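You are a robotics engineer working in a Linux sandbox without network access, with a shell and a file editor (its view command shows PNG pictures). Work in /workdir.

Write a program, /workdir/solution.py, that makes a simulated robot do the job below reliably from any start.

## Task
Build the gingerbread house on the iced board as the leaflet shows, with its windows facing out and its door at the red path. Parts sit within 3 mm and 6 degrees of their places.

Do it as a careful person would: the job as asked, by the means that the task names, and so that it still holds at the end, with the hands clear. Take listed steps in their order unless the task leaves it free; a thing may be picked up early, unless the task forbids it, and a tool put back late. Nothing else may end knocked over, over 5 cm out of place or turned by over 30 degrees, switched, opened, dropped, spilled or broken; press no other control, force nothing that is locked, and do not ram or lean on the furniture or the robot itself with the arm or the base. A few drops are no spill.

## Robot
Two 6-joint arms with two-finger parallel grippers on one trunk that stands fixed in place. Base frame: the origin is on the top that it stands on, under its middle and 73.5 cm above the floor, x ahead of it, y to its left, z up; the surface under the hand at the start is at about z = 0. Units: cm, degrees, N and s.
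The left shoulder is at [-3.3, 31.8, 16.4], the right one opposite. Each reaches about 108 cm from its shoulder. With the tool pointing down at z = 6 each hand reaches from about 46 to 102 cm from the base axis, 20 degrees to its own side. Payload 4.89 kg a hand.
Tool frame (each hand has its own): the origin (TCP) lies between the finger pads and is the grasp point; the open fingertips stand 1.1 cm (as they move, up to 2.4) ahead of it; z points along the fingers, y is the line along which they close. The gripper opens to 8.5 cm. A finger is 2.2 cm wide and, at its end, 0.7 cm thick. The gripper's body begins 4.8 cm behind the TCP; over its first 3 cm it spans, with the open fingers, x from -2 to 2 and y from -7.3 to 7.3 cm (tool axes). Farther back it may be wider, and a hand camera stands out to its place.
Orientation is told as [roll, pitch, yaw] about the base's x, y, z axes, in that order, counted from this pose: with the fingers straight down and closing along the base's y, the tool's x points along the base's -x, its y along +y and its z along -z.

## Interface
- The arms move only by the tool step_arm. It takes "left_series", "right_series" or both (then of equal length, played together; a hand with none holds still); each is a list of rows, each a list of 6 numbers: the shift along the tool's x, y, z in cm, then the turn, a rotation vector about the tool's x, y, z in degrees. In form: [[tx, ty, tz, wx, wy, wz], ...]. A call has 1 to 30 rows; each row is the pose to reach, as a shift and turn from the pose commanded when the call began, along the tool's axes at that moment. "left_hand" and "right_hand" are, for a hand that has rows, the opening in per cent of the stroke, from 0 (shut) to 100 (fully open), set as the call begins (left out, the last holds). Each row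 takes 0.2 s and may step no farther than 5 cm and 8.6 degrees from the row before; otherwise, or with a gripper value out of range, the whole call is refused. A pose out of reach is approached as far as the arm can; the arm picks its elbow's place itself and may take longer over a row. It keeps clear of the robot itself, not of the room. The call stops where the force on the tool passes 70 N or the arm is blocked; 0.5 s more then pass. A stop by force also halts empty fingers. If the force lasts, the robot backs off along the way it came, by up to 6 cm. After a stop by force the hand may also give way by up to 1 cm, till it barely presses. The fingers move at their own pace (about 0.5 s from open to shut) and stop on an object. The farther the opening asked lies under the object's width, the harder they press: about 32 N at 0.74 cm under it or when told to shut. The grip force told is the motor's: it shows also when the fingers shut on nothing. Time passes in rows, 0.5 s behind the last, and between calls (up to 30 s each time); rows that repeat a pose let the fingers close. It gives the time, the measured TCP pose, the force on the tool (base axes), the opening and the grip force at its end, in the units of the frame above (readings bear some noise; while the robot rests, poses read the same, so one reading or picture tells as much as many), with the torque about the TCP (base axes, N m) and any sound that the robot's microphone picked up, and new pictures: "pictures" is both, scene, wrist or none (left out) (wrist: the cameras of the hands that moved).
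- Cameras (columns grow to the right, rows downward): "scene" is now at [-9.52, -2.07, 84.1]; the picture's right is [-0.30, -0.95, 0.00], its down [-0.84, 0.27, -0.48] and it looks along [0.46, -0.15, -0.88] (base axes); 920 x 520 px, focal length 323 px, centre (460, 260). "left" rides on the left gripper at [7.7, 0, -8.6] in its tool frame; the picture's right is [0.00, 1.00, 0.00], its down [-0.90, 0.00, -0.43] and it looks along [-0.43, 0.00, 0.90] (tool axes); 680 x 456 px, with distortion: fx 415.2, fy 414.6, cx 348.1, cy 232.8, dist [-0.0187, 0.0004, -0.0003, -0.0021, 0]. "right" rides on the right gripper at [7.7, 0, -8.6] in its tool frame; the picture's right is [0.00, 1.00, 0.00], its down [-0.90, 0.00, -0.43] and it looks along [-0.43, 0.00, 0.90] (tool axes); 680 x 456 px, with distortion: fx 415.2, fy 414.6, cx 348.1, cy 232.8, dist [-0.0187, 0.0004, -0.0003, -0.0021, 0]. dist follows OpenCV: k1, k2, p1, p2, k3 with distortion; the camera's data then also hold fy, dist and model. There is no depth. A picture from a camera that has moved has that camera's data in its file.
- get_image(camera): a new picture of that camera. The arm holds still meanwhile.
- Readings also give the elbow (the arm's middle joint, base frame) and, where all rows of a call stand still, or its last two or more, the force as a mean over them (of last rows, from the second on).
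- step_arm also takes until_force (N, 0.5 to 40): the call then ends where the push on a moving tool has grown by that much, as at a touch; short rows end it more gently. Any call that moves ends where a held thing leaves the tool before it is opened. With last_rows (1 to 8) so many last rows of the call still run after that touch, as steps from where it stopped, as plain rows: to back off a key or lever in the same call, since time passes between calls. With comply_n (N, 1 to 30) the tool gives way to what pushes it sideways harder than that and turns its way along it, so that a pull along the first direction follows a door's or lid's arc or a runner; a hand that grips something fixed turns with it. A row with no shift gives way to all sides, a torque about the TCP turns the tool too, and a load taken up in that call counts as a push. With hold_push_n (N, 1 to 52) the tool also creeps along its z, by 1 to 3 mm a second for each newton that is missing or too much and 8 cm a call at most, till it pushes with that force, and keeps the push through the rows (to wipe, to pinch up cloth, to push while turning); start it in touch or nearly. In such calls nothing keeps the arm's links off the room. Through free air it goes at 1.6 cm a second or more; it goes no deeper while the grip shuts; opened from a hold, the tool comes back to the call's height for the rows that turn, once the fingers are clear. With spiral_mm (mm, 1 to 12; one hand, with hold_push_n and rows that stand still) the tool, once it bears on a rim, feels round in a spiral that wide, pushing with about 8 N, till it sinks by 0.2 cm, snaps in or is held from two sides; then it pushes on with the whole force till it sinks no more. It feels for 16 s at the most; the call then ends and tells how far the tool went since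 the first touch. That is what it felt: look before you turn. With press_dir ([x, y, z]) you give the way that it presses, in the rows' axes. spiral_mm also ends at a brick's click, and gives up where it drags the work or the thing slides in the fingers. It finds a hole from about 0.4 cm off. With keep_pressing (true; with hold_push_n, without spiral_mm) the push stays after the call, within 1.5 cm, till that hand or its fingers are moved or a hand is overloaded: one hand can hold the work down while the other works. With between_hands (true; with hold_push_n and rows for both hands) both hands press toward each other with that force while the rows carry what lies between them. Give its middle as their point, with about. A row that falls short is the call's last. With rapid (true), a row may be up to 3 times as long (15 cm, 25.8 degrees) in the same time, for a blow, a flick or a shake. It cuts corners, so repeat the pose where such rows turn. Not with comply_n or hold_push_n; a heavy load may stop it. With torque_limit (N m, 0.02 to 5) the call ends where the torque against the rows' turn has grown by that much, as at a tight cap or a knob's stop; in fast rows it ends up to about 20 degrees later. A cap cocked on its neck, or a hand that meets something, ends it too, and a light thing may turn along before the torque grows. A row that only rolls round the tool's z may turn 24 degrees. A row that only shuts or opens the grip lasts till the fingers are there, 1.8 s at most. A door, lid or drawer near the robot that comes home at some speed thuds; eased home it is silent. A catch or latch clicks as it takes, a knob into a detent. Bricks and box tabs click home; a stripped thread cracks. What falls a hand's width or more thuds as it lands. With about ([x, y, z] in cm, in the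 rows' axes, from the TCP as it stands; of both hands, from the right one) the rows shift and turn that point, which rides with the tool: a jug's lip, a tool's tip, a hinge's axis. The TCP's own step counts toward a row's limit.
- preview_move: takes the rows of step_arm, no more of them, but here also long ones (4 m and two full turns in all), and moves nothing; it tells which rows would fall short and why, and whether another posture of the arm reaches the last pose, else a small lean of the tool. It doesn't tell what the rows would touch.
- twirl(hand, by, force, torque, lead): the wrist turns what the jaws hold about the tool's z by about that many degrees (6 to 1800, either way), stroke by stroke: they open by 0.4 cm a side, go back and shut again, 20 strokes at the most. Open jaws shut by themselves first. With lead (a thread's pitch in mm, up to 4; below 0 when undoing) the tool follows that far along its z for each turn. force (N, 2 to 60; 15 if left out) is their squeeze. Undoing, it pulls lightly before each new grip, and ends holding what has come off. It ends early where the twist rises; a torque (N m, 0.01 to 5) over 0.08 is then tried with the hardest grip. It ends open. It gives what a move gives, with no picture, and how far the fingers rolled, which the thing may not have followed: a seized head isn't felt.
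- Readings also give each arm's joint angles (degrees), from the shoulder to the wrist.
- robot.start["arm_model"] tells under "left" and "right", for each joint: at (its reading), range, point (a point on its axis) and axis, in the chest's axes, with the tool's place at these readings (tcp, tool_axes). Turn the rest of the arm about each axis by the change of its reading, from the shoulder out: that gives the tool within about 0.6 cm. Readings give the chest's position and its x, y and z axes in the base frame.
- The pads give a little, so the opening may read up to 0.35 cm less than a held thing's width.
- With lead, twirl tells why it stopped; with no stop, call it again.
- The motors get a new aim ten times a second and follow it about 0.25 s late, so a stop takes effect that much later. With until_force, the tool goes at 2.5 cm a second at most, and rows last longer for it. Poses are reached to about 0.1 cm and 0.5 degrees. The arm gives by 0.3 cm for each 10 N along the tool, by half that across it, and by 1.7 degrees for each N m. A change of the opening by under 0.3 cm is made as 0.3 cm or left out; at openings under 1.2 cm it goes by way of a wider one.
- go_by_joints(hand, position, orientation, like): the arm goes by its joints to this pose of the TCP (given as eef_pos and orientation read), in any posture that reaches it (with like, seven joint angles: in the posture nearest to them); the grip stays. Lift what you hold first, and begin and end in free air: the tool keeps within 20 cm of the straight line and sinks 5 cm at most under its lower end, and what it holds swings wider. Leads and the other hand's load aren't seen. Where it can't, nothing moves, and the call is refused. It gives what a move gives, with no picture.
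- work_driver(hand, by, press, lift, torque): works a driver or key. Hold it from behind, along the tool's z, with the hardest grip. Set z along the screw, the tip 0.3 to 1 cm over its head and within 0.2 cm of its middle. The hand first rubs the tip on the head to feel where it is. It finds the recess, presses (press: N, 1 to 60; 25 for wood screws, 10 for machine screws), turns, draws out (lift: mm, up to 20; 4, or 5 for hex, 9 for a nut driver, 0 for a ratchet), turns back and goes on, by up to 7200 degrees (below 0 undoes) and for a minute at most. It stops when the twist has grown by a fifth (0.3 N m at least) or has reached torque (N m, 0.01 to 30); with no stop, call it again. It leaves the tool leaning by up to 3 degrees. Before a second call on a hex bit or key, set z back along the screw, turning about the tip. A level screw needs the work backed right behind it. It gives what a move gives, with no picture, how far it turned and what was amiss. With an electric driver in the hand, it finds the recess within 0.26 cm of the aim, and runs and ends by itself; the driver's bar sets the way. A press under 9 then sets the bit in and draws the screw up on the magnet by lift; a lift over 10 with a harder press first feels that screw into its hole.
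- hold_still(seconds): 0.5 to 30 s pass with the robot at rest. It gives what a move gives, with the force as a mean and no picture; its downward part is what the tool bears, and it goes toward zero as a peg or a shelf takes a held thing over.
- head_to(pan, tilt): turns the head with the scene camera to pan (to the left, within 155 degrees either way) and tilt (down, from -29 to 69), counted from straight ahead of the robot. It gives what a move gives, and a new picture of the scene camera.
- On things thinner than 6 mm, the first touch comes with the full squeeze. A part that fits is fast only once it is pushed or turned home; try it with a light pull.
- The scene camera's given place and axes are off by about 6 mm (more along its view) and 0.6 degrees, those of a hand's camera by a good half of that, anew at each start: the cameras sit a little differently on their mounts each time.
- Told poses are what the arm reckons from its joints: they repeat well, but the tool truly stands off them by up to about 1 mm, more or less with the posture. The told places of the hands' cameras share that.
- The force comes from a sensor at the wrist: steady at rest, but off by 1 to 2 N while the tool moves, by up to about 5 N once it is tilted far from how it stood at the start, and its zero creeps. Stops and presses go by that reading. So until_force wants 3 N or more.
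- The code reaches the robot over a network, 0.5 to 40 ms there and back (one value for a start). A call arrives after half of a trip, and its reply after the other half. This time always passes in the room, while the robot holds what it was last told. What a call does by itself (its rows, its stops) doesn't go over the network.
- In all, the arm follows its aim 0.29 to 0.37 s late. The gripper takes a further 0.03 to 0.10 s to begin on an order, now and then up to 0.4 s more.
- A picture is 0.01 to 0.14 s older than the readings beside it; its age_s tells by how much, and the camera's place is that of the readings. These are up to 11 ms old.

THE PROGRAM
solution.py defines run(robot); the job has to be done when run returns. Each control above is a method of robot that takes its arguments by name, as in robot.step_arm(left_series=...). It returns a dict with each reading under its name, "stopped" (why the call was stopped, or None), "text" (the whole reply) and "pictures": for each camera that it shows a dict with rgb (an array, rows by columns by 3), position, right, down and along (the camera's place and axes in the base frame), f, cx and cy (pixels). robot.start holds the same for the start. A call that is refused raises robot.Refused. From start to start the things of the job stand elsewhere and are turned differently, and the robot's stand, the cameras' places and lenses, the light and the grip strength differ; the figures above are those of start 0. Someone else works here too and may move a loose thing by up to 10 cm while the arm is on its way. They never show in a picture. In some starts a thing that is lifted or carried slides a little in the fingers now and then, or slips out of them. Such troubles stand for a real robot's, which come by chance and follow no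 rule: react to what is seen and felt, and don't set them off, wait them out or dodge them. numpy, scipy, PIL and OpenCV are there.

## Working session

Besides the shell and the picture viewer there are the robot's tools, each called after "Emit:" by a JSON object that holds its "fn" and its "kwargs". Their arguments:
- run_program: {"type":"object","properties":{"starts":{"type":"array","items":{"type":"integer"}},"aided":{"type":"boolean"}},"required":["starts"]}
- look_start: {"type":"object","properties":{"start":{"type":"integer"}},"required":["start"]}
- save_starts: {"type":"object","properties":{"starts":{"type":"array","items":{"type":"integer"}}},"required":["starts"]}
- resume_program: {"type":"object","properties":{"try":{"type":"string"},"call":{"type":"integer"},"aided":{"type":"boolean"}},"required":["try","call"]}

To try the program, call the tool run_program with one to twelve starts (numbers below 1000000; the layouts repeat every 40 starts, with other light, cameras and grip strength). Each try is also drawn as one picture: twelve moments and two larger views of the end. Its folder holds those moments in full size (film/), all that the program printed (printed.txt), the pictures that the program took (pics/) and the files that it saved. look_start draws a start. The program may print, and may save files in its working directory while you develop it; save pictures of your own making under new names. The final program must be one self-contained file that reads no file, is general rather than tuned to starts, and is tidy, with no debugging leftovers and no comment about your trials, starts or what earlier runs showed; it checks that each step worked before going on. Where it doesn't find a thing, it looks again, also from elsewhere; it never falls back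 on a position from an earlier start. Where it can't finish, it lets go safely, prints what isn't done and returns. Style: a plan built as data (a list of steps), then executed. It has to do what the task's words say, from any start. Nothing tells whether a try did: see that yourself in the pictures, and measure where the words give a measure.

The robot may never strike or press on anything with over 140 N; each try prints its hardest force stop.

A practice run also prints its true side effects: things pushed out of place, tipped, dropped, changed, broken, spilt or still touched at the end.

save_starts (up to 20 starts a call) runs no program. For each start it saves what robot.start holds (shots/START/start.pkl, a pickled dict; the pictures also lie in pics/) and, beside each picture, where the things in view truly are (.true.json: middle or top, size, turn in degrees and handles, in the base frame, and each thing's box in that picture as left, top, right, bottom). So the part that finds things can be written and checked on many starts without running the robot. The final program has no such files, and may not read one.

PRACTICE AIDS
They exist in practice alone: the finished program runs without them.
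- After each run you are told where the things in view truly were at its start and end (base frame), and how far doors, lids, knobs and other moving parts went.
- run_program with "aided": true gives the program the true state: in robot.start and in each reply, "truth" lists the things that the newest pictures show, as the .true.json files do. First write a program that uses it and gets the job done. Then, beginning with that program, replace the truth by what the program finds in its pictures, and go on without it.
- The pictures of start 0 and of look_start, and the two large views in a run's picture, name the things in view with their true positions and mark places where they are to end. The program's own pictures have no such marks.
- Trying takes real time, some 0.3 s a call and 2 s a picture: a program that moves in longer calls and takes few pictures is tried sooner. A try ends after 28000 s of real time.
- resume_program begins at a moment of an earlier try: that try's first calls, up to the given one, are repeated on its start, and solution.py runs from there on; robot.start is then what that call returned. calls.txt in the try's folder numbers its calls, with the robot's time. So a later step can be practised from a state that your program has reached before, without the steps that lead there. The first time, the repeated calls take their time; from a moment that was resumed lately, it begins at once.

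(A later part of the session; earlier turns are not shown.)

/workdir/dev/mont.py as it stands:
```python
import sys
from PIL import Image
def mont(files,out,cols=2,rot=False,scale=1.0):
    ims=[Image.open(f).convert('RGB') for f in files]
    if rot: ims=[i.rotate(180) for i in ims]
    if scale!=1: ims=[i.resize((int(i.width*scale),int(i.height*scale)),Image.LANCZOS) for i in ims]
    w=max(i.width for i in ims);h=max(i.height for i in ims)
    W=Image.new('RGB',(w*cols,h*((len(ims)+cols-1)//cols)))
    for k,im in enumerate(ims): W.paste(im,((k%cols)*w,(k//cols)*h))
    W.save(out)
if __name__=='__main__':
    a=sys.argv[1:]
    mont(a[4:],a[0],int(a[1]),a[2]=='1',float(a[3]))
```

View /tmp/m.png

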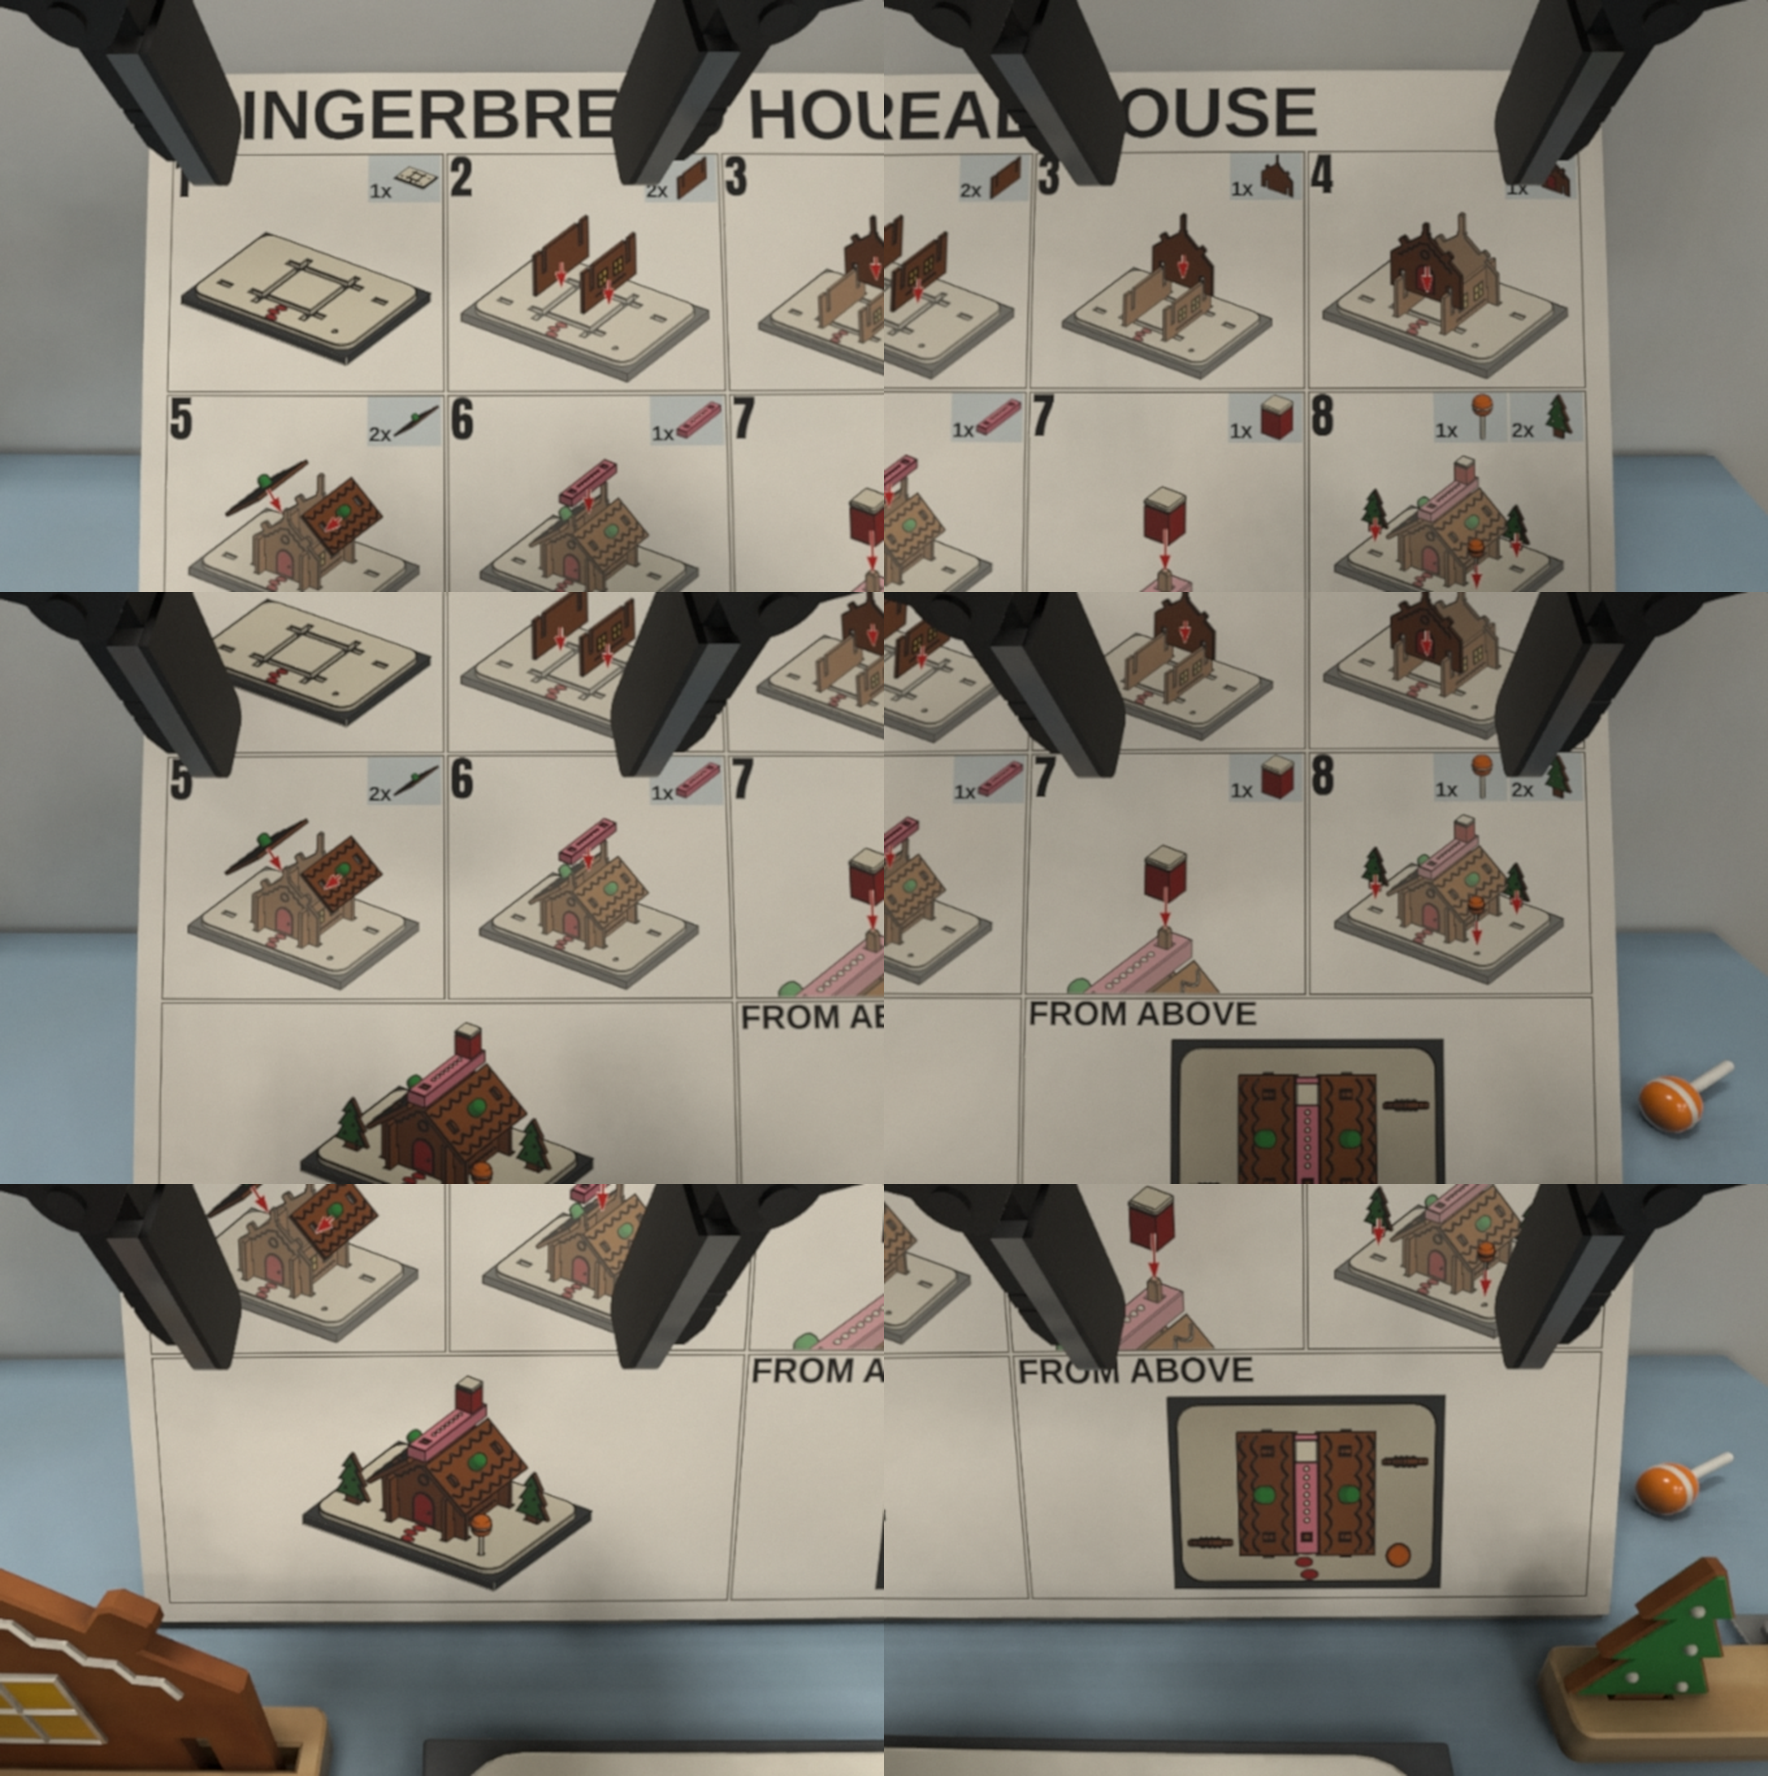

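View /tmp/m2.png

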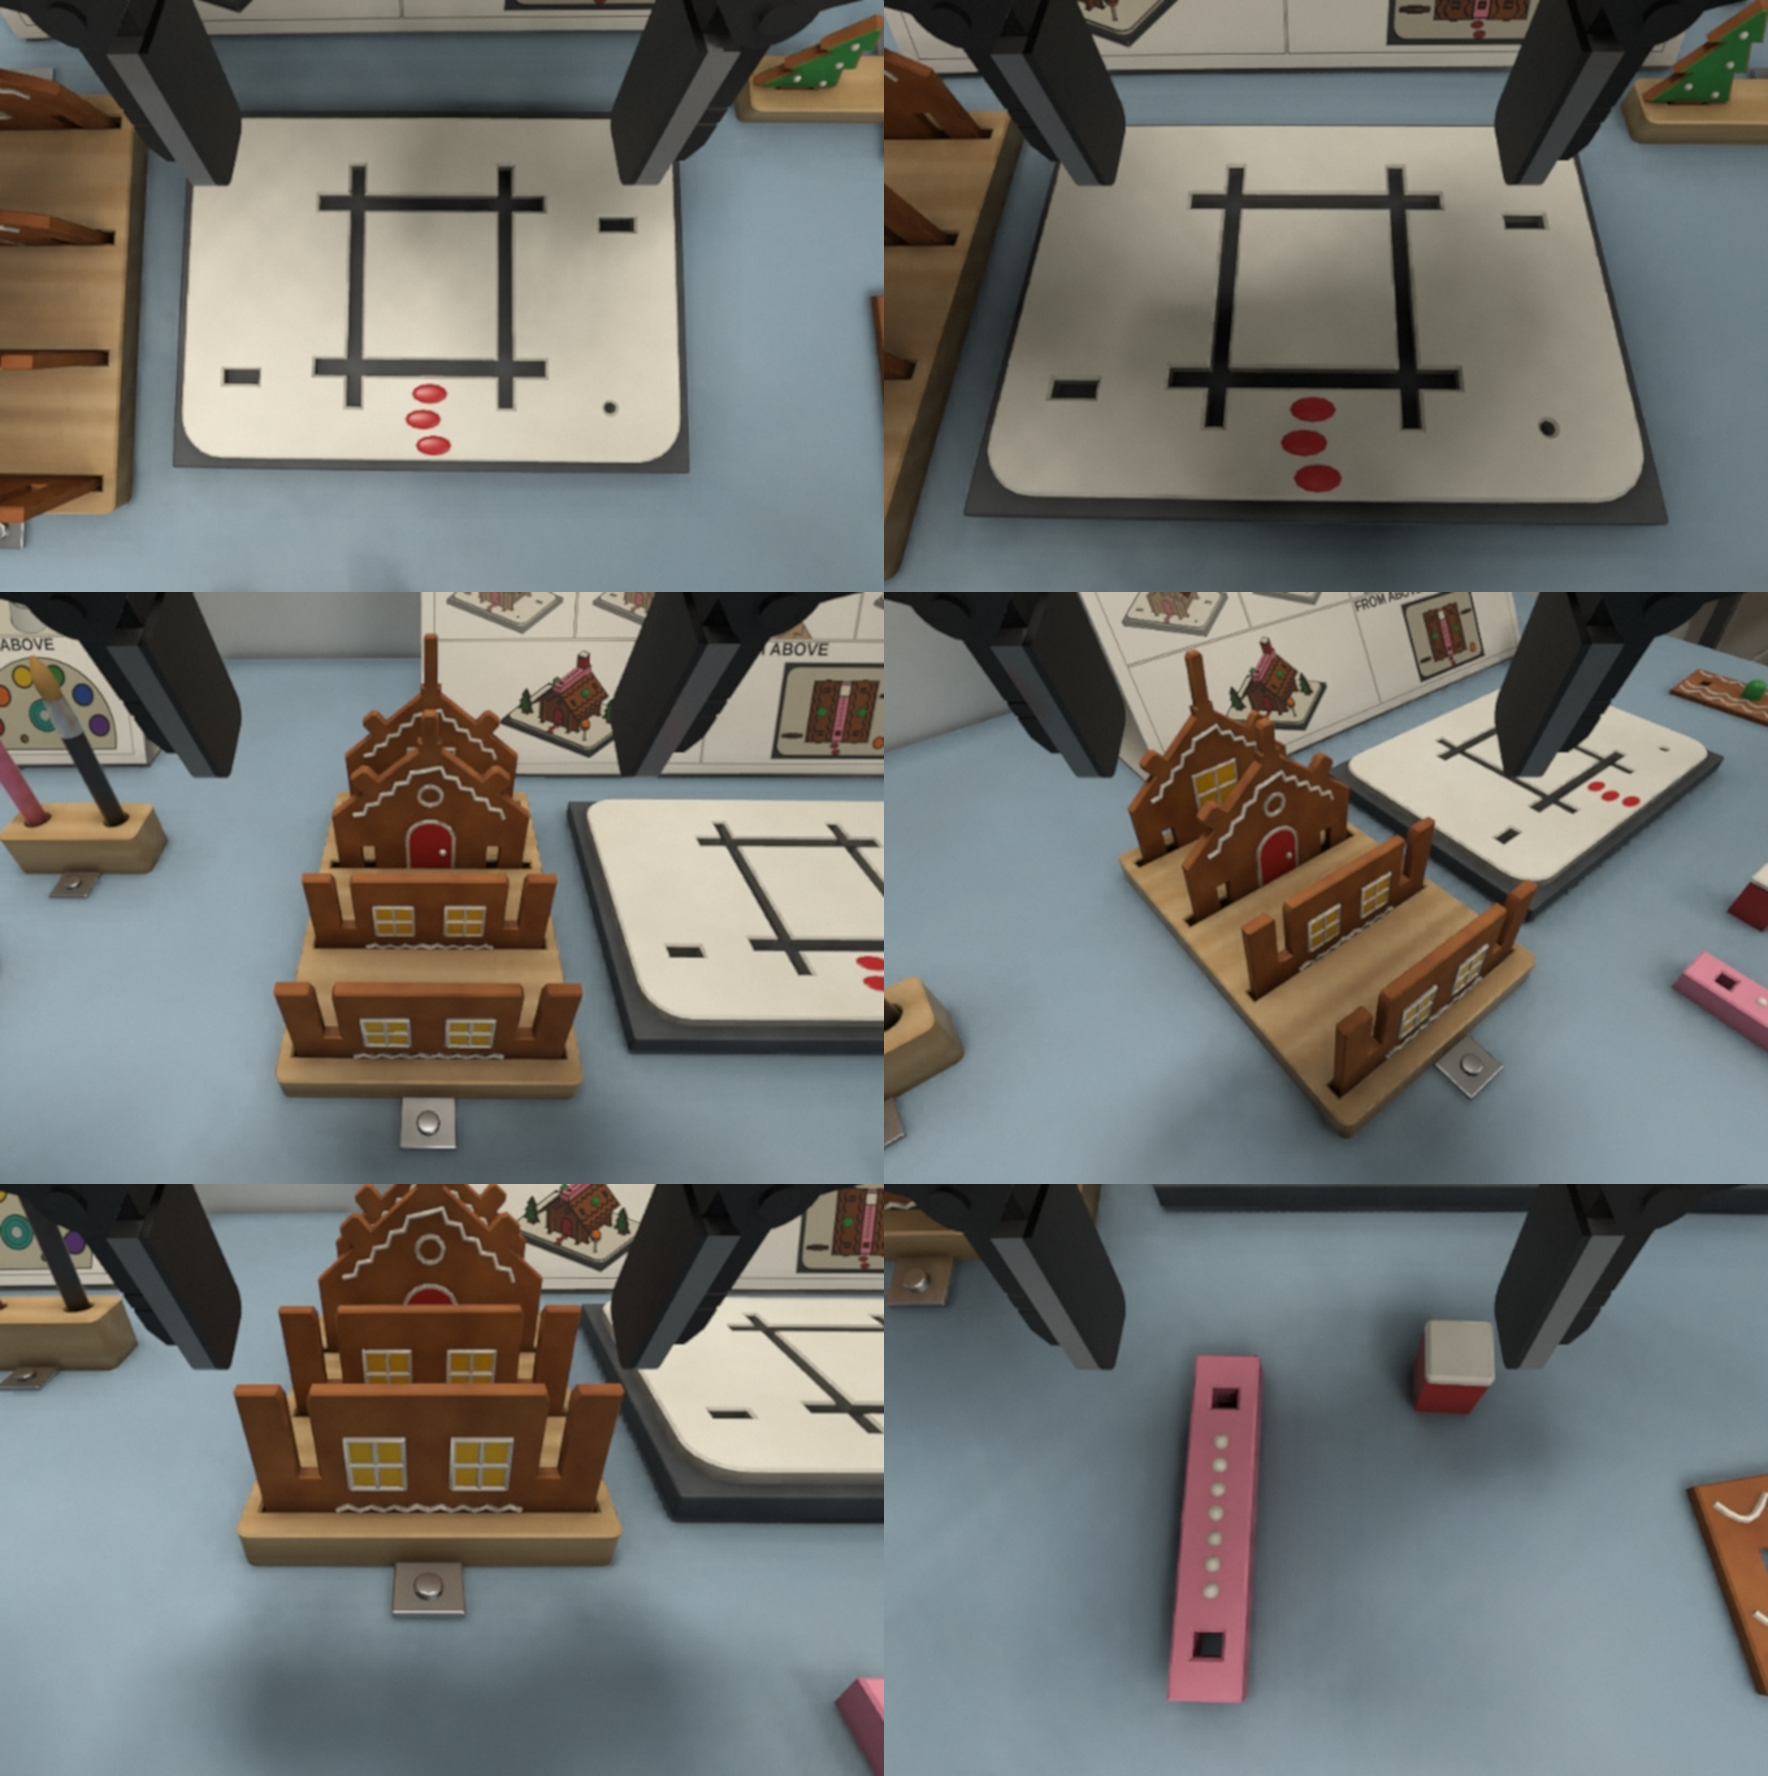

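```bash
cd /workdir/runs/004_start0/pics; python3 ../../../dev/mont.py /tmp/m.png 2 1 1.2 022_left.png 025_right.png 026_right.png 027_right.png
```

```text
(no output)
```

View /tmp/m.png

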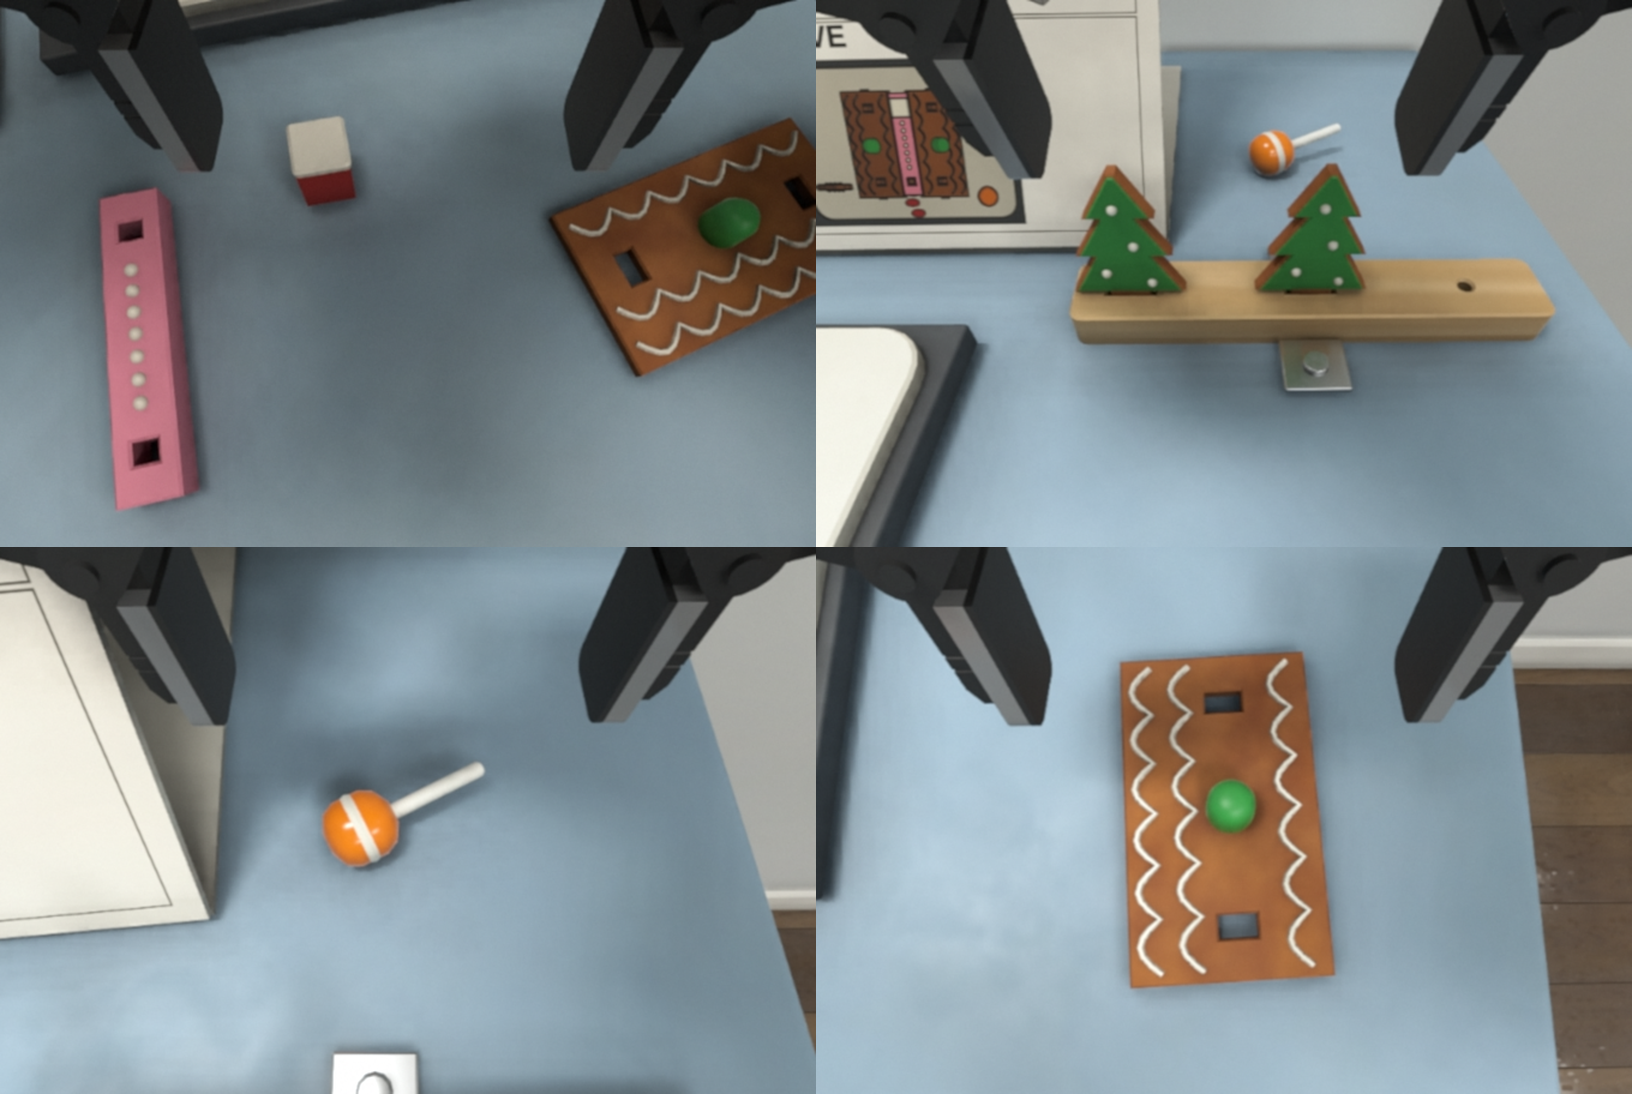

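View /workdir/runs/004_start0/film.png

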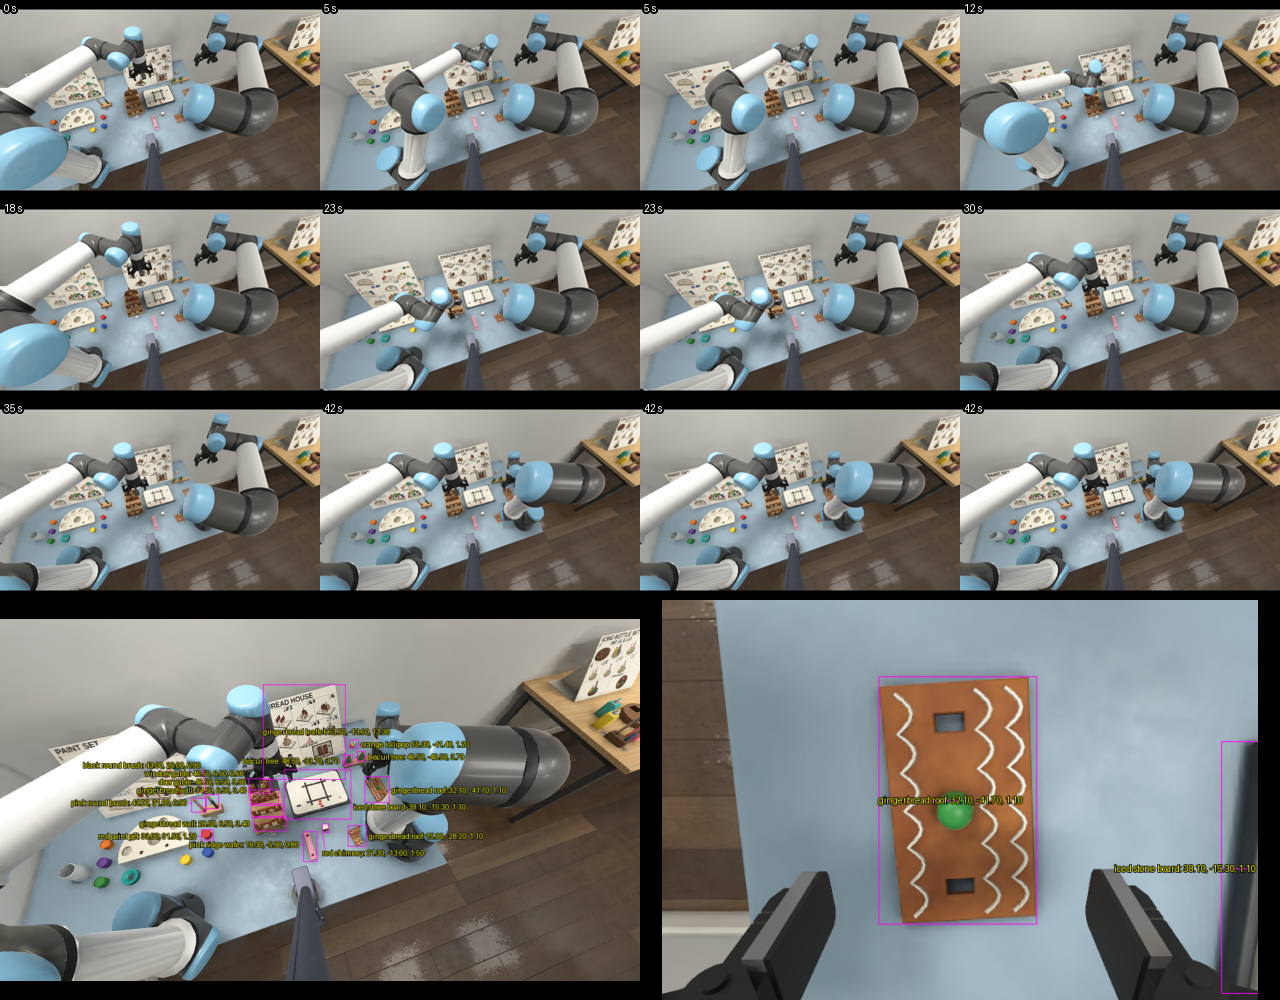

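```bash
cd /workdir; python3 dev/mont.py /tmp/m.png 5 0 0.4 $(for s in $(seq 0 39); do echo shots/$s/pics/000_scene.png; done)
python3 - <<'E'
import pickle,numpy as np
for s in range(0,40,3):
    st=pickle.load(open(f'/workdir/shots/{s}/start.pkl','rb'))
    P=st['pictures']
    print(s,P['scene']['position'],P['scene']['f'],P['scene']['rgb'].shape,P['scene'].get('dist'),'|',*[ (P[c]['f'],P[c]['cx'],P[c]['cy'],list(np.round(P[c]['dist'][:2],3).tolist()),P[c]['rgb'].shape[:2]) for c in('left','right')], st['chest position'], st['arm_model']['left']['point'][0],st['arm_model']['right']['point'][0])
E
```

```text
0 [-9.52 -2.07 84.1 ] 322.7 (520, 920, 3) None | (415.2, 348.1, 232.8, [-0.019, 0.0], (456, 680)) (415.2, 348.1, 232.8, [-0.019, 0.0], (456, 680)) [-0.01, 0.01, 16.39] [6.0, 42.0, 0.0] [6.0, -42.0, 0.0]
3 [-9.79 -1.21 83.68] 322.2 (520, 920, 3) None | (415.2, 348.1, 232.8, [-0.019, 0.0], (456, 680)) (415.2, 348.1, 232.8, [-0.019, 0.0], (456, 680)) [0.01, 0.02, 16.4] [6.0, 42.0, 0.0] [6.0, -42.0, 0.0]
6 [-10.    -2.74  83.9 ] 385.1 (520, 920, 3) None | (415.2, 348.1, 232.8, [-0.019, 0.0], (456, 680)) (415.2, 348.1, 232.8, [-0.019, 0.0], (456, 680)) [-0.01, 0.0, 16.38] [6.0, 42.0, 0.0] [6.0, -42.0, 0.0]
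9 [-12.1   -6.99  85.45] 409.2 (520, 920, 3) None | (415.2, 348.1, 232.8, [-0.019, 0.0], (456, 680)) (415.2, 348.1, 232.8, [-0.019, 0.0], (456, 680)) [0.0, 0.02, 16.38] [6.0, 42.0, 0.0] [6.0, -42.0, 0.0]
12 [-9.86 -1.83 83.74] 408.5 (520, 920, 3) None | (415.2, 348.1, 232.8, [-0.019, 0.0], (456, 680)) (415.2, 348.1, 232.8, [-0.019, 0.0], (456, 680)) [-0.01, -0.01, 16.39] [6.0, 42.0, 0.0] [6.0, -42.0, 0.0]
15 [-9.58 -1.12 83.84] 411.6 (520, 920, 3) None | (415.2, 348.1, 232.8, [-0.019, 0.0], (456, 680)) (415.2, 348.1, 232.8, [-0.019, 0.0], (456, 680)) [0.02, -0.0, 16.42] [6.0, 42.0, 0.0] [6.0, -42.0, 0.0]
18 [-9.74 -0.36 83.63] 353.8 (520, 920, 3) None | (415.2, 348.1, 232.8, [-0.019, 0.0], (456, 680)) (415.2, 348.1, 232.8, [-0.019, 0.0], (456, 680)) [0.0, 0.02, 16.39] [6.0, 42.0, 0.0] [6.0, -42.0, 0.0]
21 [-9.74 -2.25 83.95] 371.6 (520, 920, 3) None | (415.2, 348.1, 232.8, [-0.019, 0.0], (456, 680)) (415.2, 348.1, 232.8, [-0.019, 0.0], (456, 680)) [-0.01, -0.0, 16.41] [6.0, 42.0, 0.0] [6.0, -42.0, 0.0]
24 [-9.25 -3.39 84.89] 360.0 (520, 920, 3) None | (415.2, 348.1, 232.8, [-0.019, 0.0], (456, 680)) (415.2, 348.1, 232.8, [-0.019, 0.0], (456, 680)) [-0.0, 0.01, 16.4] [6.0, 42.0, 0.0] [6.0, -42.0, 0.0]
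27 [-9.47 -2.15 84.17] 329.1 (520, 920, 3) None | (415.2, 348.1, 232.8, [-0.019, 0.0], (456, 680)) (415.2, 348.1, 232.8, [-0.019, 0.0], (456, 680)) [-0.01, 0.0, 16.4] [6.0, 42.0, 0.0] [6.0, -42.0, 0.0]
30 [-9.88 -3.64 84.41] 417.6 (520, 920, 3) None | (415.2, 348.1, 232.8, [-0.019, 0.0], (456, 680)) (415.2, 348.1, 232.8, [-0.019, 0.0], (456, 680)) [0.0, 0.0, 16.42] [6.0, 42.0, 0.0] [6.0, -42.0, 0.0]
33 [-9.41 -1.44 84.06] 430.2 (520, 920, 3) None | (415.2, 348.1, 232.8, [-0.019, 0.0], (456, 680)) (415.2, 348.1, 232.8, [-0.019, 0.0], (456, 680)) [-0.0, 0.01, 16.41] [6.0, 42.0, 0.0] [6.0, -42.0, 0.0]
36 [-9.84 -0.91 83.6 ] 414.1 (520, 920, 3) None | (415.2, 348.1, 232.8, [-0.019, 0.0], (456, 680)) (415.2, 348.1, 232.8, [-0.019, 0.0], (456, 680)) [0.01, 0.0, 16.41] [6.0, 42.0, 0.0] [6.0, -42.0, 0.0]
39 [-10.97  -5.67  84.9 ] 408.8 (520, 920, 3) None | (415.2, 348.1, 232.8, [-0.019, 0.0], (456, 680)) (415.2, 348.1, 232.8, [-0.019, 0.0], (456, 680)) [0.0, 0.01, 16.43] [6.0, 42.0, 0.0] [6.0, -42.0, 0.0]
```

View /tmp/m.png

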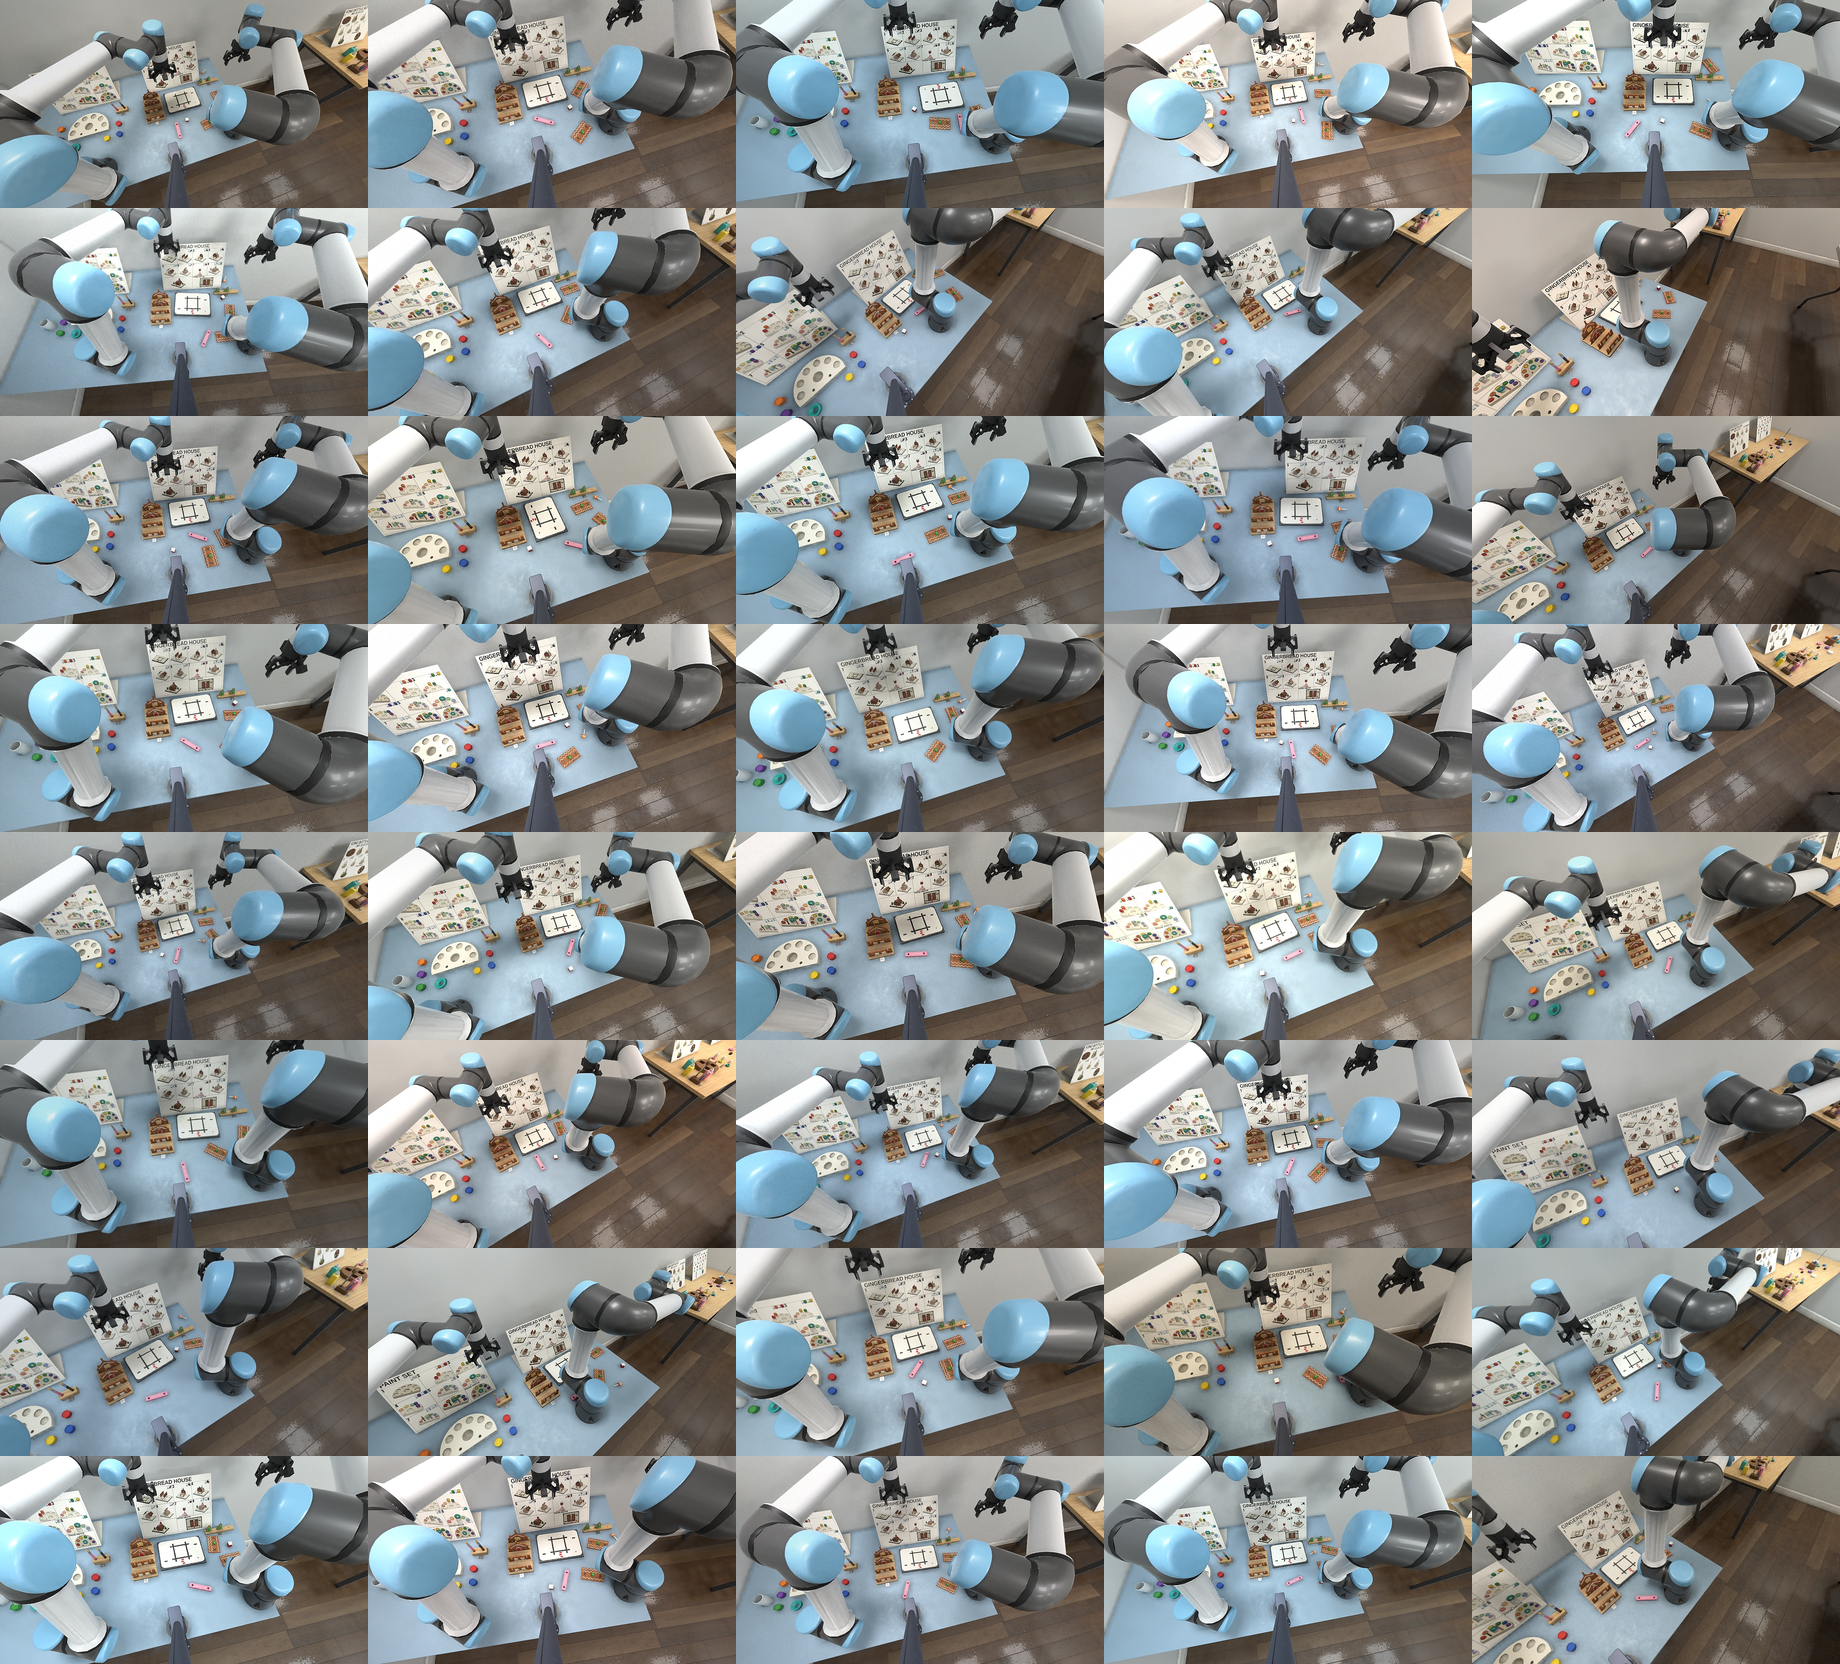

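```bash
cd /workdir; cat > dev/k0.py <<'E'
import numpy as np, pickle, json
from scipy.spatial.transform import Rotation as Rot
R0=np.diag([-1.,1.,-1.]); UP=np.array([0,0,1.])
def rot(ax,deg):
    return Rot.from_rotvec(np.asarray(ax,float)*deg,degrees=True).as_matrix()
def pose(p=(0,0,0),R=np.eye(3)):
    T=np.eye(4);T[:3,:3]=R;T[:3,3]=p;return T
def inv(T): return pose(-T[:3,:3].T@T[:3,3],T[:3,:3].T)
def rpy(r,p,y): return Rot.from_euler('xyz',[r,p,y],degrees=True).as_matrix()@R0
CAMP=np.array([7.72,0,-8.64])
class Kin:
    def __init__(s,side):
        s.s=1 if side=='right' else -1; s.base=np.array([6,-42*s.s,16.39])
    def fk(s,q):
        j1,j2,j3,j4,j5,j6=np.radians(q); f=s.s*j1
        e=np.array([np.cos(f),np.sin(f),0]);a=np.array([-np.sin(f),np.cos(f),0])
        ps=j2+j3-j4;u=e*np.cos(ps)-UP*np.sin(ps);w=-(UP*np.cos(ps)+e*np.sin(ps))
        z=w*np.sin(j5)+s.s*a*np.cos(j5)
        W2=s.base+s.s*13.4*a+(42.5*np.sin(j2)+39.2*np.sin(j2+j3))*e+(42.5*np.cos(j2)+39.2*np.cos(j2+j3))*UP
        x=-u*np.cos(j6)-s.s*np.cross(z,u)*np.sin(j6)
        return pose(W2+10*u+24.2*z,np.c_[x,np.cross(z,x),z])
    def ik(s,T):
        z=T[:3,2];W=T[:3,3]-24.2*z-s.base;d=np.hypot(*W[:2])
        if d<13.5: return None
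        f=np.arctan2(W[1],W[0])-s.s*np.arcsin(13.4/d)
        e=np.array([np.cos(f),np.sin(f),0]);a=np.array([-np.sin(f),np.cos(f),0])
        j5=np.arccos(np.clip(s.s*z@a,-1,1));ps=np.arctan2(-z@e,-z[2])
        u=e*np.cos(ps)-UP*np.sin(ps);W2=W-10*u;r,h=W2@e,W2[2]
        c=(r*r+h*h-42.5**2-39.2**2)/(2*42.5*39.2)
        if abs(c)>1: return None
        j3=np.arccos(c);j2=np.arctan2(r,h)-np.arctan2(39.2*np.sin(j3),42.5+39.2*c)
        j6=np.arctan2(-s.s*np.cross(z,u)@T[:3,0],-u@T[:3,0])
        return np.degrees([s.s*f,j2,j3,j2+j3-ps,j5,j6])
class Arm:
    def __init__(s,robot,side):
        s.r=robot; s.side=side; s.last=robot.start; s.k=Kin(side); s.T=s.meas()
    def meas(s): return pose(s.last[s.side+'_eef_pos'],rpy(*s.last[s.side+'_orientation']))
    def q(s): return np.delete(np.array(s.last[s.side+'_joint angles']),2)
    def row(s,T,T0=None):
        D=inv(s.T if T0 is None else T0)@T
        return [float(v) for v in np.r_[D[:3,3],Rot.from_matrix(D[:3,:3]).as_rotvec(degrees=True)]]
    def follow(s,Ts,hand=None,pic=False,hold=0,**kw):
        Ts=list(Ts)+[Ts[-1]]*hold
        while Ts:
            n=0
            while n<min(30,len(Ts)) and np.linalg.norm(s.row(Ts[n])[3:])<150: n+=1
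            part,Ts=Ts[:n],Ts[n:]
            a={s.side+'_series':[s.row(T) for T in part]}; a.update(kw)
            if hand is not None: a[s.side+'_hand']=float(hand)
            if pic and not Ts: a['pictures']='wrist' if pic is True else pic
            s.last=s.r.step_arm(**a); s.T=part[-1]
            if s.last['stopped'] or 'out of reach' in s.last['text']:
                print('STOP',s.last['stopped'],[l for l in s.last['text'].split('\n') if 'reach' in l]); s.T=s.meas(); break
        return s.last
    def line(s,T,step=4.,ang=7.,T0=None):
        T0=s.T if T0 is None else T0
        r=np.array(s.row(T,T0)); n=max(1,int(np.ceil(max(np.linalg.norm(r[:3])/step,np.linalg.norm(r[3:])/ang))))
        return [T0@pose(r[:3]*(i+1)/n,rot(r[3:],(i+1)/n)) for i in range(n)]
    def jpath(s,q1,q0=None):
        q0=s.k.ik(s.T) if q0 is None else q0
        n=1
        while True:
            Ts=[s.k.fk(q0+(q1-q0)*i/n) for i in range(n+1)]
            rs=np.array([s.row(b,a) for a,b in zip(Ts,Ts[1:])])
            if np.linalg.norm(rs[:,:3],axis=1).max()<4.5 and np.linalg.norm(rs[:,3:],axis=1).max()<7.5: return Ts[1:]
            n+=1
    def go(s,T,step=4.,**kw): return s.follow(s.line(T,step),**kw)
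    def goj(s,T,**kw): return s.follow(s.jpath(s.k.ik(T) if np.ndim(T)==2 else np.array(T,float)),**kw)
    def lookT(s,target,dist,yaw,elev):
        R=rpy(0,0,yaw)@rot([0,1,0],-(elev-25.5))
        al=R@np.array([-0.4305,0,0.9026])
        return pose(np.array(target,float)-al*dist-R@CAMP,R)
    def look(s,target,dist,yaw,elev,**kw):
        r=s.goj(s.lookT(target,dist,yaw,elev),pic=True,hold=2,**kw); return r
E
cat > /tmp/t.py <<'E'
exec(open('/workdir/dev/k0.py').read())
for s in range(0,40,6):
    st=pickle.load(open(f'/workdir/shots/{s}/start.pkl','rb'))
    for side in ('left','right'):
        class R: start=st
        A=Arm(R,side); c=st['pictures'][side]
        Tc=inv(A.meas())@pose(c['position'],np.c_[c['right'],c['down'],c['along']])
        print(s,side,np.round(A.k.ik(A.meas())-A.q(),2),np.round(A.row(A.k.fk(A.q())),2),np.round(Tc[:3,3],3),np.round(np.degrees(np.arcsin(-Tc[0,2])),3))
K=Kin('left');print(K.ik(pose([40.29,-13.73,27.57],rpy(-.2,-34.5,.3))),[56.7, 15.9, 93.9, 130.5, 118.2, 51.7])
E
python3 /tmp/t.py
```

```text
0 left [ 0.01 -0.01 -0.06 -0.   -0.07  0.01] [-0.01  0.05  0.06 -0.1   0.   -0.  ] [ 7.72  -0.045 -8.64 ] 25.499
0 right [ 0.12 -0.01  0.   -0.02  0.04  0.12] [-0.01 -0.06 -0.   -0.02 -0.04 -0.  ] [ 7.655 -0.04  -8.623] 25.482
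6 left [-0.05  0.    0.04 -0.    0.02  0.05] [ 0.02 -0.05 -0.04  0.04 -0.03  0.1 ] [ 7.74   0.068 -8.65 ] 25.512
6 right [-0.03  0.08 -0.07 -0.01 -0.06 -0.03] [ 0.05  0.03  0.    0.06  0.02 -0.  ] [ 7.695 -0.04  -8.653] 25.501
12 left [-0.06  0.01  0.02 -0.07  0.    0.04] [ 0.02 -0.07 -0.04  0.05 -0.08  0.1 ] [ 7.74e+00 -6.00e-03 -8.66e+00] 25.36
12 right [ 0.07  0.01 -0.07  0.04  0.    0.07] [ 0.05 -0.02  0.06 -0.05  0.09 -0.  ] [ 7.66  0.   -8.65] 25.353
18 left [ 0.   -0.    0.08 -0.02  0.    0.  ] [-0.04 -0.02 -0.07  0.05 -0.09  0.  ] [ 7.62   0.033 -8.65 ] 25.436
18 right [ 0.04  0.07 -0.06  0.01  0.    0.04] [ 0.04  0.01  0.02  0.   -0.    0.  ] [ 7.72 -0.01 -8.63] 25.423
24 left [-0.07 -0.03  0.07  0.    0.02 -0.07] [ 0.04 -0.07 -0.03  0.04 -0.01  0.  ] [ 7.64  -0.055 -8.66 ] 25.506
24 right [ 0.06 -0.01  0.02  0.01  0.   -0.04] [ 0.06 -0.02 -0.01  0.   -0.    0.1 ] [ 7.68   0.053 -8.65 ] 25.569
30 left [ 0.04 -0.03  0.06  0.03  0.    0.04] [-0.05  0.01 -0.02 -0.    0.   -0.  ] [ 7.72  -0.037 -8.67 ] 25.55
30 right [-0.    0.01 -0.05  0.04 -0.05 -0.  ] [ 0.05  0.01  0.04 -0.    0.1   0.  ] [ 7.645 -0.01  -8.643] 25.488
36 left [ 0.03 -0.07  0.02  0.05  0.    0.03] [-0.03  0.02  0.07 -0.06  0.08 -0.  ] [ 7.69  -0.057 -8.67 ] 25.385
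36 right [ 0.05 -0.   -0.09 -0.09  0.   -0.05] [ 0.03 -0.03  0.06 -0.    0.    0.1 ] [ 7.64   0.023 -8.65 ] 25.398
[ 56.68694326  15.88629478  93.92983281 130.52287674 118.2326711
  51.66365969] [56.7, 15.9, 93.9, 130.5, 118.2, 51.7]
```

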